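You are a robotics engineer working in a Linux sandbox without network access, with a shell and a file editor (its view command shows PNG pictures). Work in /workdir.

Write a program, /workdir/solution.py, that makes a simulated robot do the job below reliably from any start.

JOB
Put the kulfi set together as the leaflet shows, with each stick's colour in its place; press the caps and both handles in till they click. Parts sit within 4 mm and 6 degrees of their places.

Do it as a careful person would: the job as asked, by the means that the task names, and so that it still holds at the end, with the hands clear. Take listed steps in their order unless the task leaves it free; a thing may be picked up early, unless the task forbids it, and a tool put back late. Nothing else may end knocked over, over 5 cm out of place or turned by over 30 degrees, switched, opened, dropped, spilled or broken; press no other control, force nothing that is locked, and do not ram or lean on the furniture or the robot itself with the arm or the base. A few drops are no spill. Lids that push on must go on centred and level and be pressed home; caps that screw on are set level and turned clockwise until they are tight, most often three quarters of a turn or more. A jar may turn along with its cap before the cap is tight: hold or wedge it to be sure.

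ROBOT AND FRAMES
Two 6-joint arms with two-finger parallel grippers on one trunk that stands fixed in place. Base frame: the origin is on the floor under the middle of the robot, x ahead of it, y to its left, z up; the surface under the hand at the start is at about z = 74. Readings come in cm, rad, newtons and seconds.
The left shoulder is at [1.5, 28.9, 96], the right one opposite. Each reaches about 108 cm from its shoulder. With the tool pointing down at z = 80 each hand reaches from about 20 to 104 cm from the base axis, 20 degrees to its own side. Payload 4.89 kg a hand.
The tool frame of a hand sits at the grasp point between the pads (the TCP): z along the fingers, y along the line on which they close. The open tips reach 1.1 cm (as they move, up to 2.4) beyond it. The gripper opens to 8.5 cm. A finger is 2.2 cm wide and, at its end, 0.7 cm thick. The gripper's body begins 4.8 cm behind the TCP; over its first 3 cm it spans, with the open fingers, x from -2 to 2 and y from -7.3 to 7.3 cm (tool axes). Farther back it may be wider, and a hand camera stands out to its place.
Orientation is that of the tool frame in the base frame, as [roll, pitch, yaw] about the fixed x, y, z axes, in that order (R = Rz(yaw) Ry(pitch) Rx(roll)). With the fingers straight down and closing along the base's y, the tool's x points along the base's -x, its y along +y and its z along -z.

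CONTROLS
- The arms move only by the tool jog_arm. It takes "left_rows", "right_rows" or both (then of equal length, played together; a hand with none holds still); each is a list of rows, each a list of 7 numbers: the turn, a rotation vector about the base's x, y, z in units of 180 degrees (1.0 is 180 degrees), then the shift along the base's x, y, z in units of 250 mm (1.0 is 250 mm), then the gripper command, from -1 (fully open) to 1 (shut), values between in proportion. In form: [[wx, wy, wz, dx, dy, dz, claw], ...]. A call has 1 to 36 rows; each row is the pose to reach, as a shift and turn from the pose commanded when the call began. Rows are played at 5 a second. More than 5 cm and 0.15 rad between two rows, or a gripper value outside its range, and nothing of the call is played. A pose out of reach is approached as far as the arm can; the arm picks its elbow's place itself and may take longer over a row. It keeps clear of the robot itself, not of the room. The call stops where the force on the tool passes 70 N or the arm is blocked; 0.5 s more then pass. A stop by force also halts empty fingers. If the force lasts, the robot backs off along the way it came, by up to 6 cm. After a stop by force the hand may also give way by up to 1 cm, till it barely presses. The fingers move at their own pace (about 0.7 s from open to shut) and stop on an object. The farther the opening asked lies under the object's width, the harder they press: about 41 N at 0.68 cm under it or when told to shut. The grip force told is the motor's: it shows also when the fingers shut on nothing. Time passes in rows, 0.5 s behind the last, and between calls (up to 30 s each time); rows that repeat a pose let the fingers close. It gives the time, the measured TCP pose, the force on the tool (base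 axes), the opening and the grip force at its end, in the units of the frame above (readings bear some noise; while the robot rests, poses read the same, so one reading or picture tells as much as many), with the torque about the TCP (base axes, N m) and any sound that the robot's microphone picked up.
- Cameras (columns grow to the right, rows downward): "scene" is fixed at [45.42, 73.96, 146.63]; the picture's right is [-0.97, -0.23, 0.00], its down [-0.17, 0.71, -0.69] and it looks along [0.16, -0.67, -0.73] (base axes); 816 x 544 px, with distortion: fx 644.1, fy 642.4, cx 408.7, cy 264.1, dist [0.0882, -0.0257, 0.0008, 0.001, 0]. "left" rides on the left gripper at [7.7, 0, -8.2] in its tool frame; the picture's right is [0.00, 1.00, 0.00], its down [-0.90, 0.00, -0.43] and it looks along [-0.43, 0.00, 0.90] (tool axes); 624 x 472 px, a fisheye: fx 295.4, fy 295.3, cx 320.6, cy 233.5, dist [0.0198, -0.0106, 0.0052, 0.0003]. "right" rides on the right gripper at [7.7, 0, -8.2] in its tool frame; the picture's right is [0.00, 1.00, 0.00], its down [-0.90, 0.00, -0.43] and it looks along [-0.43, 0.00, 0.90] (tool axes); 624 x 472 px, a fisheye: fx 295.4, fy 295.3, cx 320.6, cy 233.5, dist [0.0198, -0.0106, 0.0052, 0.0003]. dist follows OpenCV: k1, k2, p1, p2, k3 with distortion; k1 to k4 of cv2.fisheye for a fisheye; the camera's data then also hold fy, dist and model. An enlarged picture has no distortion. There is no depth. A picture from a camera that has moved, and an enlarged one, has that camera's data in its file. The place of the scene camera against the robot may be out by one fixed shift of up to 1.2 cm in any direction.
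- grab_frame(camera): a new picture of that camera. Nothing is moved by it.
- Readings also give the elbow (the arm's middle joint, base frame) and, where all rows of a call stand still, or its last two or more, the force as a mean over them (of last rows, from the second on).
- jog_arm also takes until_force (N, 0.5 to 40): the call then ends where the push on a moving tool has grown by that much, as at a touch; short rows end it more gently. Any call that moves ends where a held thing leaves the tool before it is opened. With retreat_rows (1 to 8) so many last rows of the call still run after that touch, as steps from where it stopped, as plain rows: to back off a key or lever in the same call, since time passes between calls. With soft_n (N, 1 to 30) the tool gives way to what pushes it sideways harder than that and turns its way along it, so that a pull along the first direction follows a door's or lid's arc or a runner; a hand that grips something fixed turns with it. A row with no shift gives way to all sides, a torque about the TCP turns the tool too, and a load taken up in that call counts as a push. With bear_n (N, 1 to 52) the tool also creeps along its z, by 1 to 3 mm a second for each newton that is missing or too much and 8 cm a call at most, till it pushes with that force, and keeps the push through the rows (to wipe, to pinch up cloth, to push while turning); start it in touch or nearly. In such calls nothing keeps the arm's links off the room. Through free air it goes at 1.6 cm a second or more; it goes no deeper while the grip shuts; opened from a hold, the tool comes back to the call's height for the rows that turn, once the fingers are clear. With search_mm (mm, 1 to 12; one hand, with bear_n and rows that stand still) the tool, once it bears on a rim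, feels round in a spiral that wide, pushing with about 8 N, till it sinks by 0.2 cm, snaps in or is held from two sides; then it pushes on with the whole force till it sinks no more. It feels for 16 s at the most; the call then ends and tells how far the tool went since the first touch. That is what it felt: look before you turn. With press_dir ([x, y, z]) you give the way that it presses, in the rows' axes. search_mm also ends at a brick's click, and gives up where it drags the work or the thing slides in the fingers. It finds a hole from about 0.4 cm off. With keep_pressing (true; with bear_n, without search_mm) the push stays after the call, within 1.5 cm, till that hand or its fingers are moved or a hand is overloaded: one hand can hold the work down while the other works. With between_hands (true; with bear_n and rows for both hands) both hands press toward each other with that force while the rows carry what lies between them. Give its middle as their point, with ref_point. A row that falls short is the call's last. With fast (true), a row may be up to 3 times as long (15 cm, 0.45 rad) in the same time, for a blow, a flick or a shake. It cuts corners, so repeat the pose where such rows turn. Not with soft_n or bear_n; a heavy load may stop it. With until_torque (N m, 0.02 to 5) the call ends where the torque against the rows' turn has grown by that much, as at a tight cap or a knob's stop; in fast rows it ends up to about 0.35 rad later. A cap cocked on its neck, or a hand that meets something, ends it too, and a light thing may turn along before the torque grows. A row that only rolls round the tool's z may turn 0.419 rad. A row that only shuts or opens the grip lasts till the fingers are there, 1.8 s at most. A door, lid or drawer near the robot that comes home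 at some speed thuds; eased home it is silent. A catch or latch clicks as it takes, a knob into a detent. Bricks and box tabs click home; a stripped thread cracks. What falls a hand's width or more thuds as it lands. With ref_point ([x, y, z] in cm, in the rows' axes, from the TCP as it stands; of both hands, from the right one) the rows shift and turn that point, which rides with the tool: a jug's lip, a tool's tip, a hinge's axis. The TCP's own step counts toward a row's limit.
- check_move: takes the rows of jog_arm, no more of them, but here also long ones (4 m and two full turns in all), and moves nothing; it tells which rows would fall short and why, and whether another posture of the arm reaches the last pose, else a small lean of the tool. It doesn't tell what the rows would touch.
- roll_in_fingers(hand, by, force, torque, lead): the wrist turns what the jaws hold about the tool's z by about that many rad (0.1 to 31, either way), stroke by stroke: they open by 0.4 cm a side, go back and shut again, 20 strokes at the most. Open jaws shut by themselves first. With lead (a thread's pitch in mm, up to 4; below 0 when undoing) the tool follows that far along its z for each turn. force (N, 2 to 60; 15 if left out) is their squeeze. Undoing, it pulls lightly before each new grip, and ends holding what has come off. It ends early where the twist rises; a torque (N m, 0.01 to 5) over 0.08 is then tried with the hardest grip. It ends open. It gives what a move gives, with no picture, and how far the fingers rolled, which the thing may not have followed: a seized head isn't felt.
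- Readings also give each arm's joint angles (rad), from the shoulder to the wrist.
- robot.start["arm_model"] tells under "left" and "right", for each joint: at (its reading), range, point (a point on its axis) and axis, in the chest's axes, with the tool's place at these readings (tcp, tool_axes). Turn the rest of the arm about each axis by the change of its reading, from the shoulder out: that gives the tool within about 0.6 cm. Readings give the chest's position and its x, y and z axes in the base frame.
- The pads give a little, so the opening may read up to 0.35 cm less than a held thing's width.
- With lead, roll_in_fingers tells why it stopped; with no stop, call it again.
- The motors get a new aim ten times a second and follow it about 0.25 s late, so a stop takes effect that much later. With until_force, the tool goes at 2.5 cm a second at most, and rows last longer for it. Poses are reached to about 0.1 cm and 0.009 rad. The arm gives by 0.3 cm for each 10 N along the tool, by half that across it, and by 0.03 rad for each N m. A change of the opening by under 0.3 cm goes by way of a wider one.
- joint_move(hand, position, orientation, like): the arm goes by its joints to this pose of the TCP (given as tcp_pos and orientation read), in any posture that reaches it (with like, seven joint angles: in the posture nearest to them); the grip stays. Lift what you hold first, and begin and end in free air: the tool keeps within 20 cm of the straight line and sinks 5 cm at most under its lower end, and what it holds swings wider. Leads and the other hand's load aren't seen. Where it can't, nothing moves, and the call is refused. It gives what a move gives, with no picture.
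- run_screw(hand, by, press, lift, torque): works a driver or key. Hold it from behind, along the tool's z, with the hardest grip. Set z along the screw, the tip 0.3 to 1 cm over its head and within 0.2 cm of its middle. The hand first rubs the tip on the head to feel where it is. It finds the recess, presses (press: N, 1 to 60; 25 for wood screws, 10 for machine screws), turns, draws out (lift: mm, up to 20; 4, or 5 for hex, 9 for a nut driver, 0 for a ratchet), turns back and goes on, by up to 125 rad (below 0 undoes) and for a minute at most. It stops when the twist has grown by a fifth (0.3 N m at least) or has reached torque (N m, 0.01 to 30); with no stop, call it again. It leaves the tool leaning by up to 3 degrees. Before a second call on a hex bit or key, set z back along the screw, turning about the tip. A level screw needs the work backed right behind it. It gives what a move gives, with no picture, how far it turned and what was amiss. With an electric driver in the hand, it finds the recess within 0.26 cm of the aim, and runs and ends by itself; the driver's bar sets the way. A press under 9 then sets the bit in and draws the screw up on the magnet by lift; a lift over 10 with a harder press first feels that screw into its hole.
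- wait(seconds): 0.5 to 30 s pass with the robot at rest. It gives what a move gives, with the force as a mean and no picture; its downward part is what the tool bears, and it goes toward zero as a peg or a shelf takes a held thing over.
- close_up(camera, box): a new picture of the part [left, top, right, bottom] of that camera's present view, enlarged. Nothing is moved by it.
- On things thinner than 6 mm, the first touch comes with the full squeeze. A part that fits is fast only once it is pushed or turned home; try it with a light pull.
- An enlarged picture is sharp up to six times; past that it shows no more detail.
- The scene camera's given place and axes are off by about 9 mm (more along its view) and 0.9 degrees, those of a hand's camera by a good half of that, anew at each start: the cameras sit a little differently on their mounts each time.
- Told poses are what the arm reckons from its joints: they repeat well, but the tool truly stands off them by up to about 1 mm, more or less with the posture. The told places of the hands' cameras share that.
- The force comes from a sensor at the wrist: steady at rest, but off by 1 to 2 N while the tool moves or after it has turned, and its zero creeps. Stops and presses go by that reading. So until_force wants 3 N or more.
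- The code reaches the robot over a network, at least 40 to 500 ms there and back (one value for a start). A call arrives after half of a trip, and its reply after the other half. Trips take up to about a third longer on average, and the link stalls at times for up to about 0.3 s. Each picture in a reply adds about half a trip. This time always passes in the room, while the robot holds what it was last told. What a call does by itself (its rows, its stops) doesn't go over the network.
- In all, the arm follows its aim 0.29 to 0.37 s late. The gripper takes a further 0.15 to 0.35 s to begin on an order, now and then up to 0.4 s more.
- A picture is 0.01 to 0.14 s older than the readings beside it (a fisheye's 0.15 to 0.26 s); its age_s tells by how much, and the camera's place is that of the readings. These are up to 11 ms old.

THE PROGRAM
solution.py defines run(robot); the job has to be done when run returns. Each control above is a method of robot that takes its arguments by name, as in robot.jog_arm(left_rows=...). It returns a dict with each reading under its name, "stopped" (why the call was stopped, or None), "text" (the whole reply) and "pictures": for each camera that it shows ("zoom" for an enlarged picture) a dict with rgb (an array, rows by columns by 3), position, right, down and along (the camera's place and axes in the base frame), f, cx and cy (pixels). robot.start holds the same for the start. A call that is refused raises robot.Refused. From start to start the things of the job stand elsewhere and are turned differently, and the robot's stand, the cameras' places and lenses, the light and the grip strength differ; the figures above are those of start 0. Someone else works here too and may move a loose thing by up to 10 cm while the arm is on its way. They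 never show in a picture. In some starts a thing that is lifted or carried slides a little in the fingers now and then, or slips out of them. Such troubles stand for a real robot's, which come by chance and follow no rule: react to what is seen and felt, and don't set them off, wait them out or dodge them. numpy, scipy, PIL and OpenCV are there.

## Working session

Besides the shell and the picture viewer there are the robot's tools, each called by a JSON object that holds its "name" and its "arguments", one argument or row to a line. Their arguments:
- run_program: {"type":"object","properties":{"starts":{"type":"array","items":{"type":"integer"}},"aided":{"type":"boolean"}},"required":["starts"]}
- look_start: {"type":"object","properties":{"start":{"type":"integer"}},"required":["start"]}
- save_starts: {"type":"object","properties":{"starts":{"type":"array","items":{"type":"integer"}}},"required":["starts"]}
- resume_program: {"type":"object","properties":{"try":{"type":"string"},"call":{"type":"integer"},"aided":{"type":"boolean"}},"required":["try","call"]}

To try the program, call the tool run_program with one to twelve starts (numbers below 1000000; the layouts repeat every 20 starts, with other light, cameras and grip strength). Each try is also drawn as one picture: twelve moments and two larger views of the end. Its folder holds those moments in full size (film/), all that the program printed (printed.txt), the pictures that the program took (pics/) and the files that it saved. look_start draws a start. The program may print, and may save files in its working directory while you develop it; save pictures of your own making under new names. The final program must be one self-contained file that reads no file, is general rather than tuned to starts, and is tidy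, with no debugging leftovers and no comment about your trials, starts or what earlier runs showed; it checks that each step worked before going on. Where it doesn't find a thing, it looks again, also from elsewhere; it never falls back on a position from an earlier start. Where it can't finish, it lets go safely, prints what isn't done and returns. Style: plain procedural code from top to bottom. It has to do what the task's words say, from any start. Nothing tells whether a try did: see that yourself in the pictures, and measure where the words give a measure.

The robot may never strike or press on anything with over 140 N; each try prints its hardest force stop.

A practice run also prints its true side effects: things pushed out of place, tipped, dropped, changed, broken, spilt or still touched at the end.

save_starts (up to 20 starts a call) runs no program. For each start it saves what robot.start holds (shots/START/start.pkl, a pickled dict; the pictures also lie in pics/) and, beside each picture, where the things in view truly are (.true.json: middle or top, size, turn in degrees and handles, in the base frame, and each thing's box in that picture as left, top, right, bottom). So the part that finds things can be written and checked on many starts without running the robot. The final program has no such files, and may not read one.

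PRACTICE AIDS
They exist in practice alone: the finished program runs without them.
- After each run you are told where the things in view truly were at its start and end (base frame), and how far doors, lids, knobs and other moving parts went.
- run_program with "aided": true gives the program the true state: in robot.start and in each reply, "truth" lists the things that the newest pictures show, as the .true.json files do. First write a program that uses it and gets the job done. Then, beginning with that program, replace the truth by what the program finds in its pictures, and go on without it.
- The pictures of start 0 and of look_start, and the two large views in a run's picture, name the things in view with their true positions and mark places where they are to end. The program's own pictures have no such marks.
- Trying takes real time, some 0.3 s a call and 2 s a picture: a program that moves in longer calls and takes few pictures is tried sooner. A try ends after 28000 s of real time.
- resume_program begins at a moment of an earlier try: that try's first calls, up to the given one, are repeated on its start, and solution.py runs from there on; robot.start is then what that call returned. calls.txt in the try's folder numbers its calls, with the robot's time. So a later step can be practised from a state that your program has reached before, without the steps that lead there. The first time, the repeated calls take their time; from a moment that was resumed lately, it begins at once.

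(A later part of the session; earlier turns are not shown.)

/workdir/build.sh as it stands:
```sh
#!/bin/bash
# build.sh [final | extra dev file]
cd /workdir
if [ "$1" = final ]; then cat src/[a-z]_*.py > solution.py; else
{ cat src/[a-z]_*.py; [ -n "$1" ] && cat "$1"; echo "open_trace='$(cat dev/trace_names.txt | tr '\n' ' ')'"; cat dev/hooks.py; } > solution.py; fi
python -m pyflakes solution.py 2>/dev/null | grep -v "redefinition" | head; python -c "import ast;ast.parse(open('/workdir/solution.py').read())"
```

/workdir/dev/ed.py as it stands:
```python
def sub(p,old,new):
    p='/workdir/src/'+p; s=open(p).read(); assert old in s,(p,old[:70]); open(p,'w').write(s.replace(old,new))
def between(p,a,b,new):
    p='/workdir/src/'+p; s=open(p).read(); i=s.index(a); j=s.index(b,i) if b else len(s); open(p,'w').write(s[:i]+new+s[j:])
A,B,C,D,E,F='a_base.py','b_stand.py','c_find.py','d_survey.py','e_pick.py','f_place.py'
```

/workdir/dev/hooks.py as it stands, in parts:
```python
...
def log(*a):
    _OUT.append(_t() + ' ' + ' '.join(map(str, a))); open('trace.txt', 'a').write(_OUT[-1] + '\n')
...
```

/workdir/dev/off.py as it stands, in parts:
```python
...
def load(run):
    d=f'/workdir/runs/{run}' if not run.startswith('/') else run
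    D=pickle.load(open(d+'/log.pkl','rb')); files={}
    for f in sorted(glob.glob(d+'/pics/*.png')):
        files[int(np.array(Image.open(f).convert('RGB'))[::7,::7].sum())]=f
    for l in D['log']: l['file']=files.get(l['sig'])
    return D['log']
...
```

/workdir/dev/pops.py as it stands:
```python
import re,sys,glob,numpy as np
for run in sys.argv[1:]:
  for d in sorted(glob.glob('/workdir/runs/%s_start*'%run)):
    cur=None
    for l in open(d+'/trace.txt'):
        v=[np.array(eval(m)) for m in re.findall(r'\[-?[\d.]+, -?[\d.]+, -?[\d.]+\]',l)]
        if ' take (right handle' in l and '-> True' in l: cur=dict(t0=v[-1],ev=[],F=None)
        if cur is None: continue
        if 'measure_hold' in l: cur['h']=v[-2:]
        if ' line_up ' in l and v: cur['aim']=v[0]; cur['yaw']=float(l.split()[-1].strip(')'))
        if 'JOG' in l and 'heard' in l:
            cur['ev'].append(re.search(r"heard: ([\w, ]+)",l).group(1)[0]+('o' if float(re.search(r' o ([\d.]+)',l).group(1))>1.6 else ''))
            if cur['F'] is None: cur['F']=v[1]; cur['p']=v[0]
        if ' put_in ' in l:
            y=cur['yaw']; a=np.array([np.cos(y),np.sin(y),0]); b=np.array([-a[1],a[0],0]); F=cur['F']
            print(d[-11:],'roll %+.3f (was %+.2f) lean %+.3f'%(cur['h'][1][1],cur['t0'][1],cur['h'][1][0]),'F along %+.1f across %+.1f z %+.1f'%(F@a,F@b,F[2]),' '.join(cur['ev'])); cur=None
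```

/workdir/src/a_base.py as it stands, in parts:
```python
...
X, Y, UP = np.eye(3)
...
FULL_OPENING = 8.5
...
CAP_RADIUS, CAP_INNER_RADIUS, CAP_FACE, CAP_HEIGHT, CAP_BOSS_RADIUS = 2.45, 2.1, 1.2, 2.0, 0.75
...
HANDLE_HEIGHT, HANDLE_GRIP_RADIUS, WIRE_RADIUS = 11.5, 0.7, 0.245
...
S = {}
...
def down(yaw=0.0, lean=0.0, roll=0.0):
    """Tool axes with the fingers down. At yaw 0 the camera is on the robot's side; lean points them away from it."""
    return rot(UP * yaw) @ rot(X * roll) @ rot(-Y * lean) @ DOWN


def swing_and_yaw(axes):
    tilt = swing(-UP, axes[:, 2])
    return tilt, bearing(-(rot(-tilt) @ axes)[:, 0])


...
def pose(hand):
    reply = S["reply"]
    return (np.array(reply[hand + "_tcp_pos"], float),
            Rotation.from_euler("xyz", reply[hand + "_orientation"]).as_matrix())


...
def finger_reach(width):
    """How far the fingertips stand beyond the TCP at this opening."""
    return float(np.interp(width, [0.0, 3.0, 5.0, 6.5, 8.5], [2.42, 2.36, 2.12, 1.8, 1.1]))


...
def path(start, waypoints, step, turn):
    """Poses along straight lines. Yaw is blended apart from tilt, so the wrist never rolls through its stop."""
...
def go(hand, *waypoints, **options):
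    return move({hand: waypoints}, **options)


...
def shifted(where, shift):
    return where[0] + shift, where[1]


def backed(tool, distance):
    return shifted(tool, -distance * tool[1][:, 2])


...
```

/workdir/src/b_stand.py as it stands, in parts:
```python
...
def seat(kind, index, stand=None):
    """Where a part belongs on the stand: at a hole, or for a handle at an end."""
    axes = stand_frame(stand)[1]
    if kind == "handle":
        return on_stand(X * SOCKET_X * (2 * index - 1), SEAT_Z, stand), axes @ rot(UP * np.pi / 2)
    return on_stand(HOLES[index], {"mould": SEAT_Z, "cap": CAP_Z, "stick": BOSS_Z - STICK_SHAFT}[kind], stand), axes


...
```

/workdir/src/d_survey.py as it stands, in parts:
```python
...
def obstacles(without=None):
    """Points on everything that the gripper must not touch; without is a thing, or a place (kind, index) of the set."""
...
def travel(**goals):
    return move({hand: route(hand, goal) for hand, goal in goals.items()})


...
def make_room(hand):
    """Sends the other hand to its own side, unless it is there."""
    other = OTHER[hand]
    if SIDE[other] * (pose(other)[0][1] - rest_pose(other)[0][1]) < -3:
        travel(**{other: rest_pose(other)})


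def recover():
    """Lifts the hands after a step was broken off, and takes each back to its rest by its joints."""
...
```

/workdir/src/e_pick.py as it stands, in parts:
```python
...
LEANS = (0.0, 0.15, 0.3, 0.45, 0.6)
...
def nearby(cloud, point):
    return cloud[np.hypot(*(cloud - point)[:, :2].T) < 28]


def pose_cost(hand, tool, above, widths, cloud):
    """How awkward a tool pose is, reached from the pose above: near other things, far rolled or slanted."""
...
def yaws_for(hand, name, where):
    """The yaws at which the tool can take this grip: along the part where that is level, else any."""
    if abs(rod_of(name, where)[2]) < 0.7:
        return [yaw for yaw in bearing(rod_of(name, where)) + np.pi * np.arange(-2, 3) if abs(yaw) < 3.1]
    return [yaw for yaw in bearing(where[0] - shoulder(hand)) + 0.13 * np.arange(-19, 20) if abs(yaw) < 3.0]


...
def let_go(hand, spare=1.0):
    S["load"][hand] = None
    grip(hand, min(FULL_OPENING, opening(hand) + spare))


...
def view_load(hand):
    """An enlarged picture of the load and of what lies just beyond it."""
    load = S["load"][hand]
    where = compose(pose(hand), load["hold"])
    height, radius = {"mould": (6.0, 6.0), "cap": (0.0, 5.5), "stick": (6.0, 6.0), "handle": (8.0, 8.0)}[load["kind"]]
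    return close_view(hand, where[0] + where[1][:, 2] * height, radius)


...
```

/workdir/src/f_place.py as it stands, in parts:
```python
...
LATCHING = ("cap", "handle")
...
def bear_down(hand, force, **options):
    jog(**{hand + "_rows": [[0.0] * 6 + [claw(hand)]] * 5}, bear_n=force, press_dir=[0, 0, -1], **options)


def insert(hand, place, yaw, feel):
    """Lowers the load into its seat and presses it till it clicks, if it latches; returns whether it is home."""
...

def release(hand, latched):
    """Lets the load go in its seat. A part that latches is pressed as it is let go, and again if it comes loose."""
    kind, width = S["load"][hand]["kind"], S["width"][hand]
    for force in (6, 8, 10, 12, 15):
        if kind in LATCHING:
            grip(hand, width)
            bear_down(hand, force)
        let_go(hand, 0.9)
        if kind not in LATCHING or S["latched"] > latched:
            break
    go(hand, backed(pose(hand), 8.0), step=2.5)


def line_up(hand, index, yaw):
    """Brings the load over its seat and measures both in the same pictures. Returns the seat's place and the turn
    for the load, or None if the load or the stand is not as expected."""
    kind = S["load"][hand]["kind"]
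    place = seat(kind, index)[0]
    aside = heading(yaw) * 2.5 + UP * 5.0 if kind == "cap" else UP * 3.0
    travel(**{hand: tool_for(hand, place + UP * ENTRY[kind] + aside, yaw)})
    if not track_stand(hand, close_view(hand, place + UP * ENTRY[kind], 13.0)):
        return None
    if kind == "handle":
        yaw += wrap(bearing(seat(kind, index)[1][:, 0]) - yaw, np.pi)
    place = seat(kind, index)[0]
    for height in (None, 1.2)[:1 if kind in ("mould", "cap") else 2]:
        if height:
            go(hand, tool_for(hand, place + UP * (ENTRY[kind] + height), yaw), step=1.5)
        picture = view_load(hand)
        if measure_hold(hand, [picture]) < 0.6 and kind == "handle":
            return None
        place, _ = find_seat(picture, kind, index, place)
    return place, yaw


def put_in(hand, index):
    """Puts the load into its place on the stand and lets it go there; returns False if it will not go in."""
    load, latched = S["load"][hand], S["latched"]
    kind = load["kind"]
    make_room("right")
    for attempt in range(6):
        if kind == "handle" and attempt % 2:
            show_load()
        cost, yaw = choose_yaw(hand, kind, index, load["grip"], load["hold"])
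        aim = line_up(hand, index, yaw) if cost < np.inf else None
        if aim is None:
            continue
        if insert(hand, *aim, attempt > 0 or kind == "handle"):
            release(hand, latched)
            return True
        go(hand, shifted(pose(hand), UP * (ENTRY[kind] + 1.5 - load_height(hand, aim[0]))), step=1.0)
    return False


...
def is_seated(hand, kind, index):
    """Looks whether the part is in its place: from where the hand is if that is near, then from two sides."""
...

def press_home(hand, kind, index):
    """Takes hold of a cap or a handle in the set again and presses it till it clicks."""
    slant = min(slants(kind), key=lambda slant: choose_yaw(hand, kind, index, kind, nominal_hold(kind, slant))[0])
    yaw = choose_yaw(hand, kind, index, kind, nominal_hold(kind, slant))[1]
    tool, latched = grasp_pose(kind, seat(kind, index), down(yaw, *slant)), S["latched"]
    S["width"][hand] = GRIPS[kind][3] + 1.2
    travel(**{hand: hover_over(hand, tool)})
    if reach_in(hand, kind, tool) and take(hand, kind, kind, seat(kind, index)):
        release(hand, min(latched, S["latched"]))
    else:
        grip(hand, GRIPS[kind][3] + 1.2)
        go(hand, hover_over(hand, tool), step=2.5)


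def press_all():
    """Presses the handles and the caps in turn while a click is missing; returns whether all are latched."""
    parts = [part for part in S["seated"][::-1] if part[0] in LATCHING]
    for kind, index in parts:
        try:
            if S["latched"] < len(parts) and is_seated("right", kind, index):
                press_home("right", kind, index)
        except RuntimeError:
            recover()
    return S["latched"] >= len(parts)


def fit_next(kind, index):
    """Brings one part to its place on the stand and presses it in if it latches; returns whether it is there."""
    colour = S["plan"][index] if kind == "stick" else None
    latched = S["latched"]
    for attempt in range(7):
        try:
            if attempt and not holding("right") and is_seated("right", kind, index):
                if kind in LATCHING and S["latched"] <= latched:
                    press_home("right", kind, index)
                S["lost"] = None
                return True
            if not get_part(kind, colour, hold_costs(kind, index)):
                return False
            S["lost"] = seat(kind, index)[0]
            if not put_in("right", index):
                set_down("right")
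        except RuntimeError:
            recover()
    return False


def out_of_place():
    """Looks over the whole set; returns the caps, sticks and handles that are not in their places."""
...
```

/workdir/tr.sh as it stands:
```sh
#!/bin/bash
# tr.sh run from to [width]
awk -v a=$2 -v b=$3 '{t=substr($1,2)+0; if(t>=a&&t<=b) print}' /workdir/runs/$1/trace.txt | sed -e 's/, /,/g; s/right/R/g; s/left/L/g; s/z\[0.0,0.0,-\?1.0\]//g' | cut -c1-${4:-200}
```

```bash
cd /workdir; python - <<'E'
import sys; sys.path.insert(0,'dev')
from ed import *
between(F,'def release(hand, latched):','def line_up(','''def release(hand):
    """Lets the load go in its seat; a part that latches is pressed as it is let go."""
    if S["load"][hand]["kind"] in LATCHING:
        bear_down(hand, 6)
    let_go(hand, 0.9)
    go(hand, backed(pose(hand), 8.0), step=2.5)


''')
sub(F,'''    load, latched = S["load"][hand], S["latched"]
    kind = load["kind"]
    make_room("right")
''','''    load = S["load"][hand]
    kind = load["kind"]
    make_room(hand)
''')
sub(F,'release(hand, latched)\n            return True','release(hand)\n            return True')
between(F,'def press_home(','def fit_next(','''def press_home(hand, kind, index):
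    """Presses a cap or a handle in the set down with the fingertips, which on a cap stand astride its stick."""
    width, height = {"cap": (2.8, CAP_FACE), "handle": (0.0, HANDLE_HEIGHT + HANDLE_GRIP_RADIUS)}[kind]
    top, axes = shifted(seat(kind, index), UP * height)
    cloud = nearby(obstacles(without=(kind, index)), top)
    cloud = cloud[np.hypot(*(cloud - top)[:, :2].T) > CAP_RADIUS]
    tools = [backed((top, down(yaw, lean)), finger_reach(width)) for lean in LEANS for yaw in yaws_for(hand, "cap", (top, axes))]
    tool = min(tools, key=lambda tool: pose_cost(hand, tool, shifted(tool, UP * 8), (width,), cloud))
    S["width"][hand] = width
    travel(**{hand: shifted(tool, UP * 8)})
    go(hand, shifted(tool, UP * 1.5), step=0.5, until_force=4)
    if go(hand, shifted(tool, -0.6 * UP), step=0.1, until_force=4) and pose(hand)[0][2] < tool[0][2] + 1.2:
        bear_down(hand, 9)
    go(hand, shifted(tool, UP * 8), step=0.8)


def press_all():
    """Presses the handles and the caps in turn while a click is missing; returns whether all are latched."""
    parts = [part for part in S["seated"][::-1] if part[0] in LATCHING]
    for kind, index in parts * 2:
        try:
            if S["latched"] < len(parts) and is_seated("right", kind, index):
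                press_home("right", kind, index)
        except RuntimeError:
            recover()
    return S["latched"] >= len(parts)


''')
sub(F,'''    make_room("right")
    travel(right=viewpoint''','''    make_room("right")
    S["width"]["right"] = FULL_OPENING
    travel(right=viewpoint''')
E
cat > dev/x4.py <<'E'
_assemble = assemble
def assemble():
    r = _assemble()
    log('EXTRA PRESSES', r, S['latched'])
    for kind, index in S['seated'][::-1]:
        if kind in LATCHING and is_seated('right', kind, index):
            press_home('right', kind, index); log('pressed', kind, index, S['latched'], 'tilt', swing_and_yaw(pose('right')[1]))
    log('after', out_of_place())
    return r
E
python dev/lint.py; ./build.sh dev/x4.py; cat dev/trace_names.txt | tr '\n' ' '
```

```text
unused globals ['WIRE_RADIUS']
lines 1998 longest 135
survey look_again take pick_up measure_hold hand_over insert put_in shows_seated press_home recover set_down fit_next line_up reach_in look_for get_part 
```

{"name": "run_program", "arguments": {
  "starts": [41,44,46,49,54,55,56,58]
}}

```text
start 41: the program ran to its end; ended at 992 s after 511 calls; force stops 0; side effects: none; picture: runs/024_start41/film.png
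truly, at the start (base frame, cm): kulfi stand middle [79.7, 3.3, 76.8], turned 101.0 degrees; kulfi mould middle [62.5, 44.8, 79.0], turned -95.0 degrees; kulfi stick middle [64.6, -21.1, 79.7], turned -90.0 degrees; kulfi mould middle [61.7, 35.8, 79.0], turned -95.0 degrees; kulfi stick middle [58.1, -15.4, 79.7], turned -90.0 degrees; kulfi mould middle [61.0, 26.9, 79.0], turned -95.0 degrees; kulfi stick middle [58.2, -26.5, 79.7], turned -90.0 degrees; kulfi mould middle [72.4, 44.0, 79.0], turned -95.0 degrees; kulfi stick middle [64.6, -15.4, 79.7], turned -90.0 degrees; kulfi mould middle [71.7, 35.0, 79.0], turned -95.0 degrees; kulfi stick middle [58.2, -21.0, 79.7], turned -90.0 degrees; kulfi mould middle [71.0, 26.0, 79.0], turned -95.0 degrees; kulfi stick middle [64.6, -26.6, 79.7], turned -90.0 degrees; mould cap middle [60.7, 8.7, 75.0], turned -97.0 degrees; mould cap middle [71.4, -32.8, 75.4], turned -40.0 degrees; mould cap middle [92.5, -33.9, 75.0], turned -145.0 degrees
truly, at the end (base frame, cm): kulfi stand middle [79.7, 3.3, 76.8], turned 101.0 degrees; kulfi mould middle [83.5, 4.1, 79.4], turned -119.0 degrees; kulfi stick middle [83.4, 4.1, 83.5], turned -79.0 degrees; kulfi mould middle [74.8, 9.0, 79.4], turned -145.0 degrees; kulfi stick middle [82.2, 10.4, 83.5], turned -97.0 degrees; kulfi mould middle [76.0, 2.7, 79.4], turned -139.0 degrees; kulfi stick middle [74.8, 8.9, 83.5], turned -26.0 degrees; kulfi mould middle [82.2, 10.4, 79.4], turned -139.0 degrees; kulfi stick middle [84.7, -2.3, 83.5], turned -88.0 degrees; kulfi mould middle [77.2, -3.7, 79.4], turned -131.0 degrees; kulfi stick middle [77.2, -3.7, 83.5], turned -83.0 degrees; kulfi mould middle [84.7, -2.3, 79.4], turned -142.0 degrees; kulfi stick middle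 [76.0, 2.6, 83.5], turned -94.0 degrees; mould cap middle [84.7, -2.3, 84.2], turned -84.0 degrees; mould cap middle [74.8, 9.0, 84.2], turned 138.0 degrees; mould cap middle [83.5, 4.1, 84.2], turned -104.0 degrees
The kulfi set is put together.
END sim 992 real 1596 cpu 60 pics 126 20 latched 8

start 44: the program ran to its end; ended at 1149 s after 541 calls; force stops 0; side effects: none; picture: runs/024_start44/film.png
truly, at the start (base frame, cm): kulfi stand middle [49.1, -1.0, 76.8], turned -150.0 degrees; kulfi mould middle [47.0, 37.9, 79.0], turned -86.0 degrees; kulfi stick middle [49.6, -25.9, 79.7], turned -90.0 degrees; kulfi mould middle [47.7, 28.9, 79.0], turned -86.0 degrees; kulfi stick middle [43.1, -20.6, 79.7], turned -90.0 degrees; kulfi mould middle [48.3, 20.0, 79.0], turned -86.0 degrees; kulfi stick middle [43.0, -31.5, 79.7], turned -90.0 degrees; kulfi mould middle [57.0, 38.6, 79.0], turned -86.0 degrees; kulfi stick middle [49.6, -20.6, 79.7], turned -90.0 degrees; kulfi mould middle [57.6, 29.7, 79.0], turned -86.0 degrees; kulfi stick middle [43.0, -26.0, 79.7], turned -90.0 degrees; kulfi mould middle [58.3, 20.7, 79.0], turned -86.0 degrees; kulfi stick middle [49.6, -31.4, 79.7], turned -90.0 degrees; mould cap middle [67.3, -22.6, 75.4], turned -49.0 degrees; mould cap middle [68.5, -5.7, 75.0], turned -134.0 degrees; mould cap middle [51.9, -54.5, 75.0], turned 124.0 degrees
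truly, at the end (base frame, cm): kulfi stand middle [49.1, -1.1, 76.8], turned -150.0 degrees; kulfi mould middle [51.0, -4.3, 79.4], turned -154.0 degrees; kulfi stick middle [56.5, -1.0, 83.5], turned -71.0 degrees; kulfi mould middle [45.6, -7.6, 79.4], turned -159.0 degrees; kulfi stick middle [51.0, -4.3, 83.5], turned -81.0 degrees; kulfi mould middle [52.7, 5.5, 79.4], turned -167.0 degrees; kulfi stick middle [45.6, -7.5, 83.5], turned -109.0 degrees; kulfi mould middle [47.2, 2.3, 79.4], turned -142.0 degrees; kulfi stick middle [52.7, 5.6, 83.5], turned -70.0 degrees; kulfi mould middle [56.5, -1.0, 79.4], turned -157.0 degrees; kulfi stick middle [47.3, 2.3, 83.5], turned -66.0 degrees; kulfi mould middle [41.7, -1.0, 79.4], turned -157.0 degrees; kulfi stick middle [41.7, -1.0, 83.5], turned -70.0 degrees; mould cap middle [45.6, -7.6, 84.2], turned -11.0 degrees; mould cap middle [47.2, 2.3, 84.2], turned -117.0 degrees; mould cap middle [41.7, -1.0, 84.2], turned -91.0 degrees
The kulfi set is put together.
END sim 1149 real 1824 cpu 68 pics 137 20 latched 8

start 46: the program ran to its end; ended at 940 s after 529 calls; force stops 0; side effects: none; picture: runs/024_start46/film.png
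truly, at the start (base frame, cm): kulfi stand middle [71.6, 7.6, 76.8], turned 175.0 degrees; kulfi mould middle [56.0, 44.2, 79.0], turned -95.0 degrees; kulfi stick middle [59.6, -21.1, 79.7], turned -90.0 degrees; kulfi mould middle [55.2, 35.2, 79.0], turned -95.0 degrees; kulfi stick middle [53.1, -15.4, 79.7], turned -90.0 degrees; kulfi mould middle [54.4, 26.3, 79.0], turned -95.0 degrees; kulfi stick middle [53.2, -26.5, 79.7], turned -90.0 degrees; kulfi mould middle [66.0, 43.3, 79.0], turned -95.0 degrees; kulfi stick middle [59.6, -15.4, 79.7], turned -90.0 degrees; kulfi mould middle [65.2, 34.3, 79.0], turned -95.0 degrees; kulfi stick middle [53.2, -21.0, 79.7], turned -90.0 degrees; kulfi mould middle [64.4, 25.3, 79.0], turned -95.0 degrees; kulfi stick middle [59.6, -26.6, 79.7], turned -90.0 degrees; mould cap middle [86.9, -40.8, 75.0], turned -35.0 degrees; mould cap middle [67.7, -24.0, 75.4], turned -170.0 degrees; mould cap middle [70.0, -32.7, 75.4], turned 143.0 degrees
truly, at the end (base frame, cm): kulfi stand middle [71.6, 7.6, 76.8], turned 175.0 degrees; kulfi mould middle [71.3, 3.8, 79.4], turned -130.0 degrees; kulfi stick middle [77.7, 3.2, 83.5], turned -79.0 degrees; kulfi mould middle [65.6, 12.0, 79.4], turned -149.0 degrees; kulfi stick middle [65.6, 11.9, 83.5], turned -79.0 degrees; kulfi mould middle [65.0, 4.3, 79.4], turned -156.0 degrees; kulfi stick middle [65.0, 4.3, 83.5], turned -24.0 degrees; kulfi mould middle [78.4, 10.8, 79.4], turned -126.0 degrees; kulfi stick middle [78.4, 10.8, 83.5], turned -81.0 degrees; kulfi mould middle [77.7, 3.2, 79.4], turned -150.0 degrees; kulfi stick middle [72.1, 11.4, 83.5], turned -85.0 degrees; kulfi mould middle [72.0, 11.4, 79.4], turned -152.0 degrees; kulfi stick middle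 [71.3, 3.7, 83.5], turned -86.0 degrees; mould cap middle [78.4, 10.8, 84.2], turned -2.0 degrees; mould cap middle [71.3, 3.8, 84.2], turned -91.0 degrees; mould cap middle [65.6, 12.0, 84.2], turned -153.0 degrees
The kulfi set is put together.
END sim 940 real 1509 cpu 69 pics 139 20 latched 8

start 49: the program ran to its end; ended at 1067 s after 538 calls; force stops 0; side effects: none; picture: runs/024_start49/film.png
truly, at the start (base frame, cm): kulfi stand middle [74.5, 6.7, 76.8], turned -179.0 degrees; kulfi mould middle [60.3, 45.5, 79.0], turned -89.0 degrees; kulfi stick middle [64.6, -21.1, 79.7], turned -90.0 degrees; kulfi mould middle [60.4, 36.5, 79.0], turned -89.0 degrees; kulfi stick middle [58.1, -15.4, 79.7], turned -90.0 degrees; kulfi mould middle [60.5, 27.5, 79.0], turned -89.0 degrees; kulfi stick middle [58.2, -26.5, 79.7], turned -90.0 degrees; kulfi mould middle [70.3, 45.6, 79.0], turned -89.0 degrees; kulfi stick middle [64.7, -15.4, 79.7], turned -90.0 degrees; kulfi mould middle [70.4, 36.6, 79.0], turned -89.0 degrees; kulfi stick middle [58.2, -21.0, 79.7], turned -90.0 degrees; kulfi mould middle [70.5, 27.6, 79.0], turned -89.0 degrees; kulfi stick middle [64.6, -26.6, 79.7], turned -90.0 degrees; mould cap middle [55.2, -2.8, 75.0], turned 10.0 degrees; mould cap middle [94.1, -31.2, 75.0], turned -138.0 degrees; mould cap middle [78.2, -49.8, 75.0], turned -89.0 degrees
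truly, at the end (base frame, cm): kulfi stand middle [74.6, 6.7, 76.8], turned -179.0 degrees; kulfi mould middle [81.0, 10.6, 79.4], turned -142.0 degrees; kulfi stick middle [81.1, 3.0, 83.5], turned -78.0 degrees; kulfi mould middle [68.3, 2.8, 79.4], turned -151.0 degrees; kulfi stick middle [74.7, 2.9, 83.5], turned -85.0 degrees; kulfi mould middle [81.2, 3.0, 79.4], turned -164.0 degrees; kulfi stick middle [68.4, 2.7, 83.5], turned -72.0 degrees; kulfi mould middle [74.7, 2.9, 79.4], turned -143.0 degrees; kulfi stick middle [81.0, 10.6, 83.5], turned -94.0 degrees; kulfi mould middle [74.5, 10.5, 79.4], turned -148.0 degrees; kulfi stick middle [74.5, 10.5, 83.5], turned -73.0 degrees; kulfi mould middle [68.2, 10.3, 79.4], turned -153.0 degrees; kulfi stick middle [68.2, 10.3, 83.5], turned -74.0 degrees; mould cap middle [81.2, 3.0, 84.2], turned -20.0 degrees; mould cap middle [81.0, 10.6, 84.2], turned -109.0 degrees; mould cap middle [68.3, 2.8, 84.2], turned -1.0 degrees
The kulfi set is put together.
END sim 1066 real 1689 cpu 63 pics 143 20 latched 8

start 54: the program ran to its end; ended at 983 s after 527 calls; force stops 0; side effects: none; picture: runs/024_start54/film.png
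truly, at the start (base frame, cm): kulfi stand middle [76.3, 3.0, 76.8], turned -96.0 degrees; kulfi mould middle [57.9, 45.0, 79.0], turned -86.0 degrees; kulfi stick middle [64.6, -21.1, 79.7], turned -90.0 degrees; kulfi mould middle [58.5, 36.0, 79.0], turned -86.0 degrees; kulfi stick middle [58.1, -15.4, 79.7], turned -90.0 degrees; kulfi mould middle [59.2, 27.0, 79.0], turned -86.0 degrees; kulfi stick middle [58.2, -26.5, 79.7], turned -90.0 degrees; kulfi mould middle [67.9, 45.7, 79.0], turned -86.0 degrees; kulfi stick middle [64.6, -15.4, 79.7], turned -90.0 degrees; kulfi mould middle [68.5, 36.7, 79.0], turned -86.0 degrees; kulfi stick middle [58.2, -21.0, 79.7], turned -90.0 degrees; kulfi mould middle [69.1, 27.7, 79.0], turned -86.0 degrees; kulfi stick middle [64.6, -26.6, 79.7], turned -90.0 degrees; mould cap middle [58.4, 11.2, 75.0], turned 58.0 degrees; mould cap middle [73.7, -16.5, 75.4], turned 8.0 degrees; mould cap middle [98.4, -31.0, 75.0], turned -30.0 degrees
truly, at the end (base frame, cm): kulfi stand middle [76.3, 3.0, 76.8], turned -96.0 degrees; kulfi mould middle [79.5, -3.6, 79.4], turned -144.0 degrees; kulfi stick middle [72.5, 3.4, 83.5], turned -75.0 degrees; kulfi mould middle [80.7, 9.1, 79.4], turned -158.0 degrees; kulfi stick middle [80.2, 2.7, 83.5], turned -87.0 degrees; kulfi mould middle [80.1, 2.7, 79.4], turned -159.0 degrees; kulfi stick middle [79.5, -3.6, 83.5], turned -123.0 degrees; kulfi mould middle [73.1, 9.9, 79.4], turned -150.0 degrees; kulfi stick middle [73.1, 9.9, 83.5], turned -77.0 degrees; kulfi mould middle [72.5, 3.4, 79.4], turned -152.0 degrees; kulfi stick middle [80.7, 9.1, 83.5], turned -80.0 degrees; kulfi mould middle [71.9, -2.9, 79.4], turned -158.0 degrees; kulfi stick middle [71.9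, -2.9, 83.5], turned -96.0 degrees; mould cap middle [80.1, 2.7, 84.2], turned 52.0 degrees; mould cap middle [73.1, 9.9, 84.2], turned -57.0 degrees; mould cap middle [79.5, -3.6, 84.2], turned -2.0 degrees
The kulfi set is put together.
END sim 983 real 1524 cpu 64 pics 137 20 latched 7

start 55: the program ran to its end; ended at 1075 s after 515 calls; force stops 0; side effects: none; picture: runs/024_start55/film.png
truly, at the start (base frame, cm): kulfi stand middle [64.4, 3.2, 76.8], turned -88.0 degrees; kulfi mould middle [56.4, 46.5, 79.0], turned -94.0 degrees; kulfi stick middle [59.6, -21.1, 79.7], turned -90.0 degrees; kulfi mould middle [55.7, 37.5, 79.0], turned -94.0 degrees; kulfi stick middle [53.1, -15.4, 79.7], turned -90.0 degrees; kulfi mould middle [55.1, 28.5, 79.0], turned -94.0 degrees; kulfi stick middle [53.2, -26.5, 79.7], turned -90.0 degrees; kulfi mould middle [66.3, 45.8, 79.0], turned -94.0 degrees; kulfi stick middle [59.6, -15.4, 79.7], turned -90.0 degrees; kulfi mould middle [65.7, 36.8, 79.0], turned -94.0 degrees; kulfi stick middle [53.2, -21.0, 79.7], turned -90.0 degrees; kulfi mould middle [65.1, 27.8, 79.0], turned -94.0 degrees; kulfi stick middle [59.6, -26.6, 79.7], turned -90.0 degrees; mould cap middle [50.4, 0.3, 75.0], turned -173.0 degrees; mould cap middle [85.6, -35.2, 75.0], turned -96.0 degrees; mould cap middle [67.4, -38.8, 75.4], turned 20.0 degrees
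truly, at the end (base frame, cm): kulfi stand middle [64.4, 3.2, 76.8], turned -88.0 degrees; kulfi mould middle [60.9, -3.2, 79.4], turned -120.0 degrees; kulfi stick middle [67.9, 9.9, 83.5], turned -72.0 degrees; kulfi mould middle [67.9, 9.9, 79.4], turned -142.0 degrees; kulfi stick middle [68.2, 3.5, 83.5], turned -84.0 degrees; kulfi mould middle [60.4, 9.6, 79.4], turned -149.0 degrees; kulfi stick middle [68.5, -2.9, 83.5], turned -100.0 degrees; kulfi mould middle [68.2, 3.5, 79.4], turned -129.0 degrees; kulfi stick middle [60.3, 9.6, 83.5], turned -74.0 degrees; kulfi mould middle [60.7, 3.1, 79.4], turned -134.0 degrees; kulfi stick middle [60.7, 3.2, 83.5], turned -75.0 degrees; kulfi mould middle [68.5, -2.9, 79.4], turned -144.0 degrees; kulfi stick middle [60.8, -3.2, 83.5], turned -78.0 degrees; mould cap middle [68.2, 3.5, 84.2], turned -173.0 degrees; mould cap middle [67.9, 9.9, 84.2], turned -54.0 degrees; mould cap middle [60.7, 3.1, 84.2], turned -40.0 degrees
The kulfi set is put together.
END sim 1075 real 1710 cpu 70 pics 129 20 latched 8

start 56: the program ran to its end; ended at 1031 s after 524 calls; force stops 0; side effects: none; picture: runs/024_start56/film.png
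truly, at the start (base frame, cm): kulfi stand middle [75.7, 4.4, 76.8], turned -93.0 degrees; kulfi mould middle [64.0, 44.2, 79.0], turned -86.0 degrees; kulfi stick middle [68.8, -20.2, 79.7], turned -91.0 degrees; kulfi mould middle [64.7, 35.2, 79.0], turned -86.0 degrees; kulfi stick middle [62.4, -14.5, 79.7], turned -91.0 degrees; kulfi mould middle [65.3, 26.2, 79.0], turned -86.0 degrees; kulfi stick middle [62.4, -25.6, 79.7], turned -91.0 degrees; kulfi mould middle [74.0, 44.9, 79.0], turned -86.0 degrees; kulfi stick middle [68.9, -14.5, 79.7], turned -91.0 degrees; kulfi mould middle [74.7, 35.9, 79.0], turned -86.0 degrees; kulfi stick middle [62.4, -20.1, 79.7], turned -91.0 degrees; kulfi mould middle [75.3, 26.9, 79.0], turned -86.0 degrees; kulfi stick middle [68.7, -25.8, 79.7], turned -91.0 degrees; mould cap middle [103.2, -37.8, 75.0], turned 127.0 degrees; mould cap middle [83.1, -24.4, 75.4], turned 160.0 degrees; mould cap middle [85.6, -14.3, 75.4], turned 87.0 degrees
truly, at the end (base frame, cm): kulfi stand middle [75.7, 4.4, 76.8], turned -93.0 degrees; kulfi mould middle [79.6, 4.2, 79.4], turned -143.0 degrees; kulfi stick middle [79.9, 10.7, 83.5], turned -67.0 degrees; kulfi mould middle [79.8, 10.7, 79.4], turned -157.0 degrees; kulfi stick middle [79.6, 4.2, 83.5], turned -84.0 degrees; kulfi mould middle [71.7, -1.9, 79.4], turned -159.0 degrees; kulfi stick middle [79.3, -2.2, 83.5], turned -33.0 degrees; kulfi mould middle [72.0, 4.6, 79.4], turned -140.0 degrees; kulfi stick middle [72.2, 11.0, 83.5], turned -76.0 degrees; kulfi mould middle [72.2, 11.0, 79.4], turned -154.0 degrees; kulfi stick middle [71.9, 4.6, 83.5], turned -76.0 degrees; kulfi mould middle [79.3, -2.1, 79.4], turned -152.0 degrees; kulfi stick middle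 [71.6, -1.9, 83.5], turned -96.0 degrees; mould cap middle [72.2, 11.0, 84.2], turned 163.0 degrees; mould cap middle [79.8, 10.7, 84.2], turned -170.0 degrees; mould cap middle [72.0, 4.6, 84.2], turned 29.0 degrees
The kulfi set is put together.
END sim 1031 real 1615 cpu 61 pics 129 20 latched 8

start 58: the program ran to its end; ended at 1131 s after 551 calls; force stops 0; side effects: none; picture: runs/024_start58/film.png
truly, at the start (base frame, cm): kulfi stand middle [60.8, 0.2, 76.8], turned 154.0 degrees; kulfi mould middle [55.5, 38.9, 79.0], turned -89.0 degrees; kulfi stick middle [59.6, -26.1, 79.7], turned -90.0 degrees; kulfi mould middle [55.6, 29.9, 79.0], turned -89.0 degrees; kulfi stick middle [53.1, -20.4, 79.7], turned -90.0 degrees; kulfi mould middle [55.7, 20.9, 79.0], turned -89.0 degrees; kulfi stick middle [53.2, -31.5, 79.7], turned -90.0 degrees; kulfi mould middle [65.5, 39.0, 79.0], turned -89.0 degrees; kulfi stick middle [59.7, -20.4, 79.7], turned -90.0 degrees; kulfi mould middle [65.6, 30.0, 79.0], turned -89.0 degrees; kulfi stick middle [53.2, -26.0, 79.7], turned -90.0 degrees; kulfi mould middle [65.7, 21.0, 79.0], turned -89.0 degrees; kulfi stick middle [59.6, -31.6, 79.7], turned -90.0 degrees; mould cap middle [74.1, -55.5, 75.0], turned -113.0 degrees; mould cap middle [77.1, -22.4, 75.4], turned -173.0 degrees; mould cap middle [86.4, -32.3, 75.0], turned -117.0 degrees
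truly, at the end (base frame, cm): kulfi stand middle [60.8, 0.2, 76.8], turned 154.0 degrees; kulfi mould middle [56.8, 6.6, 79.4], turned -162.0 degrees; kulfi stick middle [64.9, -5.9, 83.5], turned -75.0 degrees; kulfi mould middle [59.1, -3.1, 79.4], turned 179.0 degrees; kulfi stick middle [56.8, 6.6, 83.5], turned -71.0 degrees; kulfi mould middle [53.4, -0.3, 79.4], turned 176.0 degrees; kulfi stick middle [53.4, -0.2, 83.5], turned -63.0 degrees; kulfi mould middle [62.4, 3.6, 79.4], turned -166.0 degrees; kulfi stick middle [68.3, 0.8, 83.5], turned -78.0 degrees; kulfi mould middle [64.9, -6.0, 79.4], turned -162.0 degrees; kulfi stick middle [62.4, 3.6, 83.5], turned -68.0 degrees; kulfi mould middle [68.3, 0.8, 79.4], turned -163.0 degrees; kulfi stick middle [59.2, -3.1, 83.5], turned -86.0 degrees; mould cap middle [53.4, -0.3, 84.2], turned -31.0 degrees; mould cap middle [59.1, -3.1, 84.2], turned -152.0 degrees; mould cap middle [68.3, 0.8, 84.2], turned -90.0 degrees
The kulfi set is put together.
END sim 1130 real 1816 cpu 77 pics 145 20 latched 8
```

```bash
cd /workdir; python dev/stat.py 024 | grep -v "REACH left -1.0\|press_home" | cut -c1-150; python dev/pops.py 024; awk '/EXTRA/{f=1} f' runs/024_start54/trace.txt | grep -v shows_seated | cut -c1-160 | tail -32; grep -h "JOG.*heard" runs/024_*/trace.txt | grep -c snap
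```

```text
== /024_start41
[391 #199] REACH right -1.0 [[83.8, 11.8, 91.5]] ['line_up', 'g', 'put_in']
== /024_start44
[461 #215] take failed  (right cap cap ([83.22, -34.93, 73.97] z[0.0, 0.0, 1.0])) -> False None

[597 #282] recover () -> None
[600 #285] shows_seated (<pic 70> cap 5) -> False
[604 #288] shows_seated (<pic 72> cap 5) -> False
== /024_start46
[790 #459] shows_seated (<pic 118> cap 0) -> False
[792 #462] shows_seated (<pic 118> handle 0) -> False
[934 #525] shows_seated (<pic 136> handle 0) -> False
== /024_start49
[437 #214] reach_in (right cap ([55.24, -2.54, 76.37] z[0.0, 0.0, -1.0])) -> False
[901 #466] shows_seated (<pic 120> cap 3) -> False
[904 #469] shows_seated (<pic 120> cap 0) -> False
[906 #472] shows_seated (<pic 120> handle 0) -> False
[1059 #533] shows_seated (<pic 139> cap 0) -> False
[1062 #536] shows_seated (<pic 139> handle 0) -> False
== /024_start54
[180 #98] slide left mould [ 0.2  -0.11  2.72] turn 0.01 share 0.98
[427 #229] GONE cap [55.47 -2.02 73.93]
[846 #470] JOG right [75.17, -7.96, 89.4] F [-0.3, -0.4, -1.2] o 0.0 ['heard: pop']
[850 #472] JOG right [75.09, -7.98, 96.8] F [-0.2, -0.7, -0.8] o 0.0 ['heard: pop']
== /024_start55
== /024_start56
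[816 #432] JOG right [75.85, 15.47, 87.18] F [0.0, -0.1, -0.1] o 2.32 ['heard: pop']
[886 #467] JOG right [75.27, -6.38, 89.31] F [-0.2, -0.1, -0.1] o 0.0 ['heard: pop']
[907 #475] JOG right [75.94, 15.39, 89.4] F [-0.2, -0.2, 1.0] o 0.0 ['heard: pop']
== /024_start58
[382 #189] GONE mould [53.8  15.48 83.55]
[490 #242] slide right cap [-0.5   0.06  0.24] turn 0.31 share 0.41
[501 #246] insert (right [62.44, 3.8, 83.15] 0.42 False) -> False
[505 #250] slide right cap [ 0.31  0.15 -0.46] turn 0.00 share 0.43
[521 #255] insert (right [62.26, 3.77, 83.15] 0.55 True) -> False
[524 #259] slide right cap [ 0.15  0.07 -0.35] turn 0.27 share 0.68
[668 #327] slide right cap [-0.49  0.21  0.33] turn 0.01 share 0.78
024_start41 roll +0.052 (was -0.00) lean +0.003 F along +0.6 across -0.5 z +0.2 s
024_start41 roll +0.052 (was +0.00) lean -0.303 F along -0.4 across -0.0 z -0.4 s
024_start44 roll +0.065 (was +0.01) lean -0.004 F along +0.0 across -0.1 z +0.3 s
024_start44 roll +0.058 (was +0.00) lean +0.002 F along -0.3 across +1.0 z +7.3 s
024_start46 roll -0.236 (was -0.30) lean +0.005 F along +0.3 across -0.2 z +0.1 s
024_start46 roll +0.061 (was +0.01) lean +0.001 F along +0.7 across +0.1 z -0.8 s
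024_start49 roll -0.216 (was -0.29) lean -0.144 F along +0.3 across -1.1 z +1.0 s
024_start49 roll +0.074 (was -0.00) lean -0.002 F along -0.3 across +0.2 z +0.2 s
024_start54 roll +0.194 (was +0.14) lean -0.148 F along +0.4 across +0.9 z +1.6 s
024_start54 roll +0.069 (was -0.00) lean -0.001 F along +0.3 across +0.0 z +0.0 s
024_start55 roll -0.056 (was +0.00) lean -0.000 F along +0.6 across +0.2 z -1.6 s
024_start55 roll -0.053 (was +0.00) lean +0.001 F along +1.0 across -0.8 z +0.0 s
024_start56 roll +0.070 (was -0.01) lean -0.296 F along +0.5 across -1.9 z +0.5 s po
024_start56 roll +0.078 (was +0.00) lean -0.004 F along +1.1 across -1.2 z +0.2 s
024_start58 roll +0.070 (was -0.01) lean +0.003 F along +0.2 across -0.1 z +0.4 s
024_start58 roll +0.066 (was -0.01) lean +0.001 F along -0.6 across -0.1 z +1.3 s
[831 #464] EXTRA PRESSES None 8
[846 #470] JOG right [75.17, -7.96, 89.4] F [-0.3, -0.4, -1.2] o 0.0 ['heard: pop']
[847 #471] JOG right [75.2, -7.96, 89.39] F [-1.7, -1.2, 8.9] o 0.0 ['heard: snap']
[850 #472] JOG right [75.09, -7.98, 96.8] F [-0.2, -0.7, -0.8] o 0.0 ['heard: pop']
[850 #472] press_home (right handle 1) -> None 
[850 #472] pressed handle 1 7 tilt (array([-0.01, -0.  ,  0.  ]), 0.4595992462694589)
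[866 #478] JOG right [77.03, 13.69, 89.42] F [-0.1, -0.4, 0.7] o 0.0 []
[870 #480] press_home (right handle 0) -> None 
[870 #480] pressed handle 0 7 tilt (array([ 0.09, -0.12,  0.  ]), 0.6615475249945937)
[885 #486] JOG right [71.8, -3.0, 86.78] F [-0.4, -0.9, 0.6] o 2.8 []
[890 #488] press_home (right cap 5) -> None 
[890 #488] pressed cap 5 7 tilt (array([-0.,  0.,  0.]), 0.5345974315659061)
[900 #492] JOG right [72.47, 3.3, 86.81] F [-0.7, 0.1, 0.6] o 2.8 []
[905 #494] press_home (right cap 4) -> None 
[905 #494] pressed cap 4 7 tilt (array([ 0., -0.,  0.]), 0.6005950425724746)
[920 #500] JOG right [79.46, -3.77, 86.79] F [0.0, 0.4, 1.2] o 2.8 []
[924 #502] press_home (right cap 2) -> None 
[924 #502] pressed cap 2 7 tilt (array([-0., -0.,  0.]), 0.48659265358979337)
[939 #508] JOG right [73.05, 9.7, 86.79] F [-0.1, 0.1, 0.9] o 2.8 []
[943 #510] press_home (right cap 3) -> None 
[943 #510] pressed cap 3 7 tilt (array([-0.,  0.,  0.]), 0.6485886719466821)
[958 #516] JOG right [80.03, 2.61, 86.78] F [-0.2, -0.7, 1.0] o 2.8 []
[963 #518] press_home (right cap 1) -> None 
[963 #518] pressed cap 1 7 tilt (array([-0.01,  0.  ,  0.  ]), 0.5426066352893388)
[973 #522] JOG right [80.31, 8.78, 86.92] F [0.1, -0.4, 1.1] o 2.8 []
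[978 #524] press_home (right cap 0) -> None 
[978 #524] pressed cap 0 7 tilt (array([ 0.08, -0.12,  0.  ]), 0.5917083237341165)
[980 #526] after []
68
```

```bash
cd /workdir; ./tr.sh 024_start56 795 915 170 | grep -v "shows_seated\|get_part\|pick_up"; echo; ./tr.sh 024_start44 585 640 190; echo; ./tr.sh 024_start58 478 545 190; ./tr.sh 024_start58 378 420 190
```

```text
[800 #424] measure_hold (R (<pic 105>)) -> 0.92 {handle handle ([3.36,-0.72,11.98] z[-0.296,0.071,-0.953]) 1.37}
[803 #426] measure_hold (R (<pic 106>)) -> 0.91 {handle handle ([3.37,-0.74,12.01] z[-0.296,0.07,-0.953]) 1.37}
[803 #426] line_up (R 0 -0.04) -> ([76.19,15.65,74.76] -0.03) 
[812 #430] JOG R [75.85,15.45,87.2] F [0.4,-1.9,0.5] o 1.37 ['heard: snap']
[812 #430] insert (R [76.19,15.65,74.76] -0.03 True) -> True 
[816 #432] JOG R [75.85,15.47,87.18] F [0.0,-0.1,-0.1] o 2.32 ['heard: pop']
[817 #433] put_in (R 0) -> True 
[828 #437] JOG R [75.93,15.35,89.42] F [-0.4,-0.6,1.0] o 0.0 ['heard: snap']
[833 #439] press_home (R handle 0) -> None 
[833 #439] fit_next (handle 0) -> True 
[837 #441] look_again (R {handle ([65.7,-31.03,74.36] ) 0.63} [65.7,-31.03,85.86]) -> {handle ([65.5,-30.33,74.36] ) 0.85} 
[843 #444] reach_in (R handle ([65.5,-30.33,86.86] )) -> True 
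[845 #445] take (R handle handle ([65.5,-30.33,74.36] )) -> True {handle handle ([0.07,-0.04,12.47] z[-0.005,0.004,-1.0]) 1.37}
[851 #449] measure_hold (R (<pic 110>)) -> 0.88 {handle handle ([0.08,-0.76,12.56] z[-0.004,0.075,-0.997]) 1.37}
[853 #451] measure_hold (R (<pic 111>)) -> 0.82 {handle handle ([0.07,-0.83,12.49] z[-0.004,0.078,-0.997]) 1.37}
[853 #451] line_up (R 1 -0.03) -> ([75.24,-6.48,74.76] -0.04) 
[862 #455] JOG R [75.26,-6.65,87.26] F [1.1,-1.2,0.2] o 1.37 ['heard: snap']
[862 #455] insert (R [75.24,-6.48,74.76] -0.04 True) -> True 
[868 #458] put_in (R 1) -> True 
[868 #459] fit_next (handle 1) -> True 
[870 #461] EXTRA PRESSES None 8
[886 #467] JOG R [75.27,-6.38,89.31] F [-0.2,-0.1,-0.1] o 0.0 ['heard: pop']
[888 #468] JOG R [75.26,-6.33,89.3] F [-1.9,1.5,8.9] o 0.0 ['heard: snap']
[892 #469] press_home (R handle 1) -> None 
[892 #469] pressed handle 1 8 tilt (array([-0.,-0., 0.]),0.4725926535897932)
[907 #475] JOG R [75.94,15.39,89.4] F [-0.2,-0.2,1.0] o 0.0 ['heard: pop']
[909 #476] JOG R [75.93,15.4,89.41] F [-0.6,-0.3,10.0] o 0.0 ['heard: snap']
[912 #477] press_home (R handle 0) -> None 
[912 #477] pressed handle 0 8 tilt (array([ 0.1 ,-0.12, 0.  ]),0.6827139288733615)

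[585 #278] pick_up RAISED a part slipped out of the fingers
[585 #278] get_part RAISED a part slipped out of the fingers
[597 #282] recover () -> None 
[600 #285] shows_seated (<pic 70> cap 5) -> False 
[604 #288] shows_seated (<pic 72> cap 5) -> False 
[612 #292] look_for (cap None [51.49,-54.1,79.01]) -> True {cap ([52.74,-53.39,73.97] ) 0.76}
[617 #294] look_again (R {cap ([52.74,-53.39,73.97] ) 0.76} [52.74,-53.39,74.57]) -> {cap ([52.85,-53.35,73.97] ) 0.86} 
[624 #297] reach_in (R cap ([52.88,-53.08,76.57] z[-0.015,-0.149,-0.989])) -> True 
[626 #298] take (R cap cap ([52.85,-53.35,73.97] )) -> True {cap cap ([0.11,0.0,2.64] z[-0.149,-0.0,-0.989]) 4.85}
[628 #299] pick_up (R {cap ([52.74,-53.39,73.97] ) 0.76} {1.93 2.31 2.68 3.06 3.43 4.47 4.82 5.12 5.45 5.75}) -> True 
[628 #299] get_part (cap None {1.93 2.31 2.68 3.06 3.43 4.47 4.82 5.12 5.45 5.75}) -> True 
[634 #302] measure_hold (R (<pic 77>)) -> 0.83 {cap cap ([-0.09,-0.14,2.65] z[-0.155,0.002,-0.988]) 4.85}
[634 #302] line_up (R 5 0.85) -> ([41.82,-0.89,83.17] 0.85) 
[640 #304] JOG R [41.43,-1.24,85.81] F [-1.0,-0.1,1.6] o 4.85 ['heard: snap']

[483 #237] reach_in (R cap ([80.67,-12.02,76.4] )) -> True 
[485 #238] take (R cap cap ([80.67,-12.02,73.95] )) -> True {cap cap ([0.04,-0.0,2.47] z[0.002,0.0,-1.0]) 4.71}
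[487 #239] pick_up (R {cap ([80.61,-12.08,73.95] ) 0.77} {2.03 2.40 2.71 3.08 3.46 4.47 4.82 5.06 5.43 5.76}) -> True 
[487 #239] get_part (cap None {2.03 2.40 2.71 3.08 3.46 4.47 4.82 5.06 5.43 5.76}) -> True 
[490 #242] measure_hold (R (<pic 67>)) -> 0.41 {cap cap ([-0.64,0.06,2.68] z[0.31,0.001,-0.951]) 4.71}
[490 #242] line_up (R 4 0.42) -> ([62.44,3.8,83.15] 0.42) 
[497 #244] JOG R [62.7,3.81,86.27] F [-0.3,-0.5,1.2] o 4.67 []
[501 #246] insert (R [62.44,3.8,83.15] 0.42 False) -> False 
[505 #250] measure_hold (R (<pic 69>)) -> 0.43 {cap cap ([-0.33,0.21,2.22] z[0.311,0.001,-0.95]) 4.71}
[505 #250] line_up (R 4 0.55) -> ([62.26,3.77,83.15] 0.55) 
[511 #252] JOG R [62.73,3.81,86.26] F [0.1,0.1,1.7] o 4.67 []
[517 #253] JOG R [62.87,3.8,85.39] F [-0.3,-0.4,0.7] o 4.67 ['the R tool went since the first touch: [0.04,-0.04,-0.82]','stopped in row 5 (R hand): it sank and bears again,or is held from t
[521 #255] insert (R [62.26,3.77,83.15] 0.55 True) -> False 
[524 #259] measure_hold (R (<pic 71>)) -> 0.68 {cap cap ([-0.016,0.28,1.904] z[0.045,0.002,-0.999]) 4.71}
[524 #259] line_up (R 4 0.29) -> ([62.18,3.76,83.15] 0.29) 
[531 #261] JOG R [62.33,3.55,85.7] F [0.3,0.2,1.3] o 4.67 []
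[534 #262] JOG R [62.4,3.55,84.97] F [0.2,-0.1,1.0] o 4.67 ['the R tool went since the first touch: [0.04,0.01,-0.07]','heard: snap','stopped in row 5 (R hand): it sank and bears again,or is
[534 #262] insert (R [62.18,3.76,83.15] 0.29 True) -> True 
[540 #265] put_in (R 4) -> True 
[540 #266] shows_seated (<pic 72> cap 4) -> True 
[540 #266] fit_next (cap 4) -> True 
[382 #189] look_again (L {mould ([53.8,15.48,83.55] ) 0.34} [53.8,15.48,81.35]) -> None 
[382 #189] pick_up (L {mould ([53.8,15.48,83.55] ) 0.34} {0.00 0.00 0.00}) -> False 
[385 #191] look_again (L {mould ([55.45,21.09,83.55] ) 0.91} [55.45,21.09,81.35]) -> {mould ([55.72,21.15,83.55] ) 0.70} 
[392 #194] reach_in (L tip ([55.72,21.15,82.35] )) -> True 
[394 #195] take (L mould tip ([55.72,21.15,83.55] )) -> True {mould tip ([-0.008,0.0,-1.122] z[0.005,-0.0,1.0]) 2.92}
[396 #196] pick_up (L {mould ([55.45,21.09,83.55] ) 0.91} {0.00 0.00 0.00}) -> True 
[404 #199] measure_hold (L (<pic 57>)) -> 0.95 {mould tip ([0.014,-0.113,-1.228] z[-0.002,0.01,1.0]) 2.92}
[409 #201] reach_in (R mould ([59.92,-2.79,102.03] z[-0.58,0.814,0.005])) -> True 
[411 #202] take (R mould mould ([54.87,4.29,102.08] z[0.58,-0.814,-0.005])) -> True {mould mould ([-0.0,0.0,8.71] z[0.005,-0.0,-1.0]) 4.00}
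[414 #204] REACH L -1.0 [[50.8,15.5,102.6]] ['g','get_part','g']
[419 #205] hand_over ((0.00 0.00)) -> None 
[419 #205] get_part (mould None {0.12 0.45 0.87 1.24 1.62}) -> True 
```

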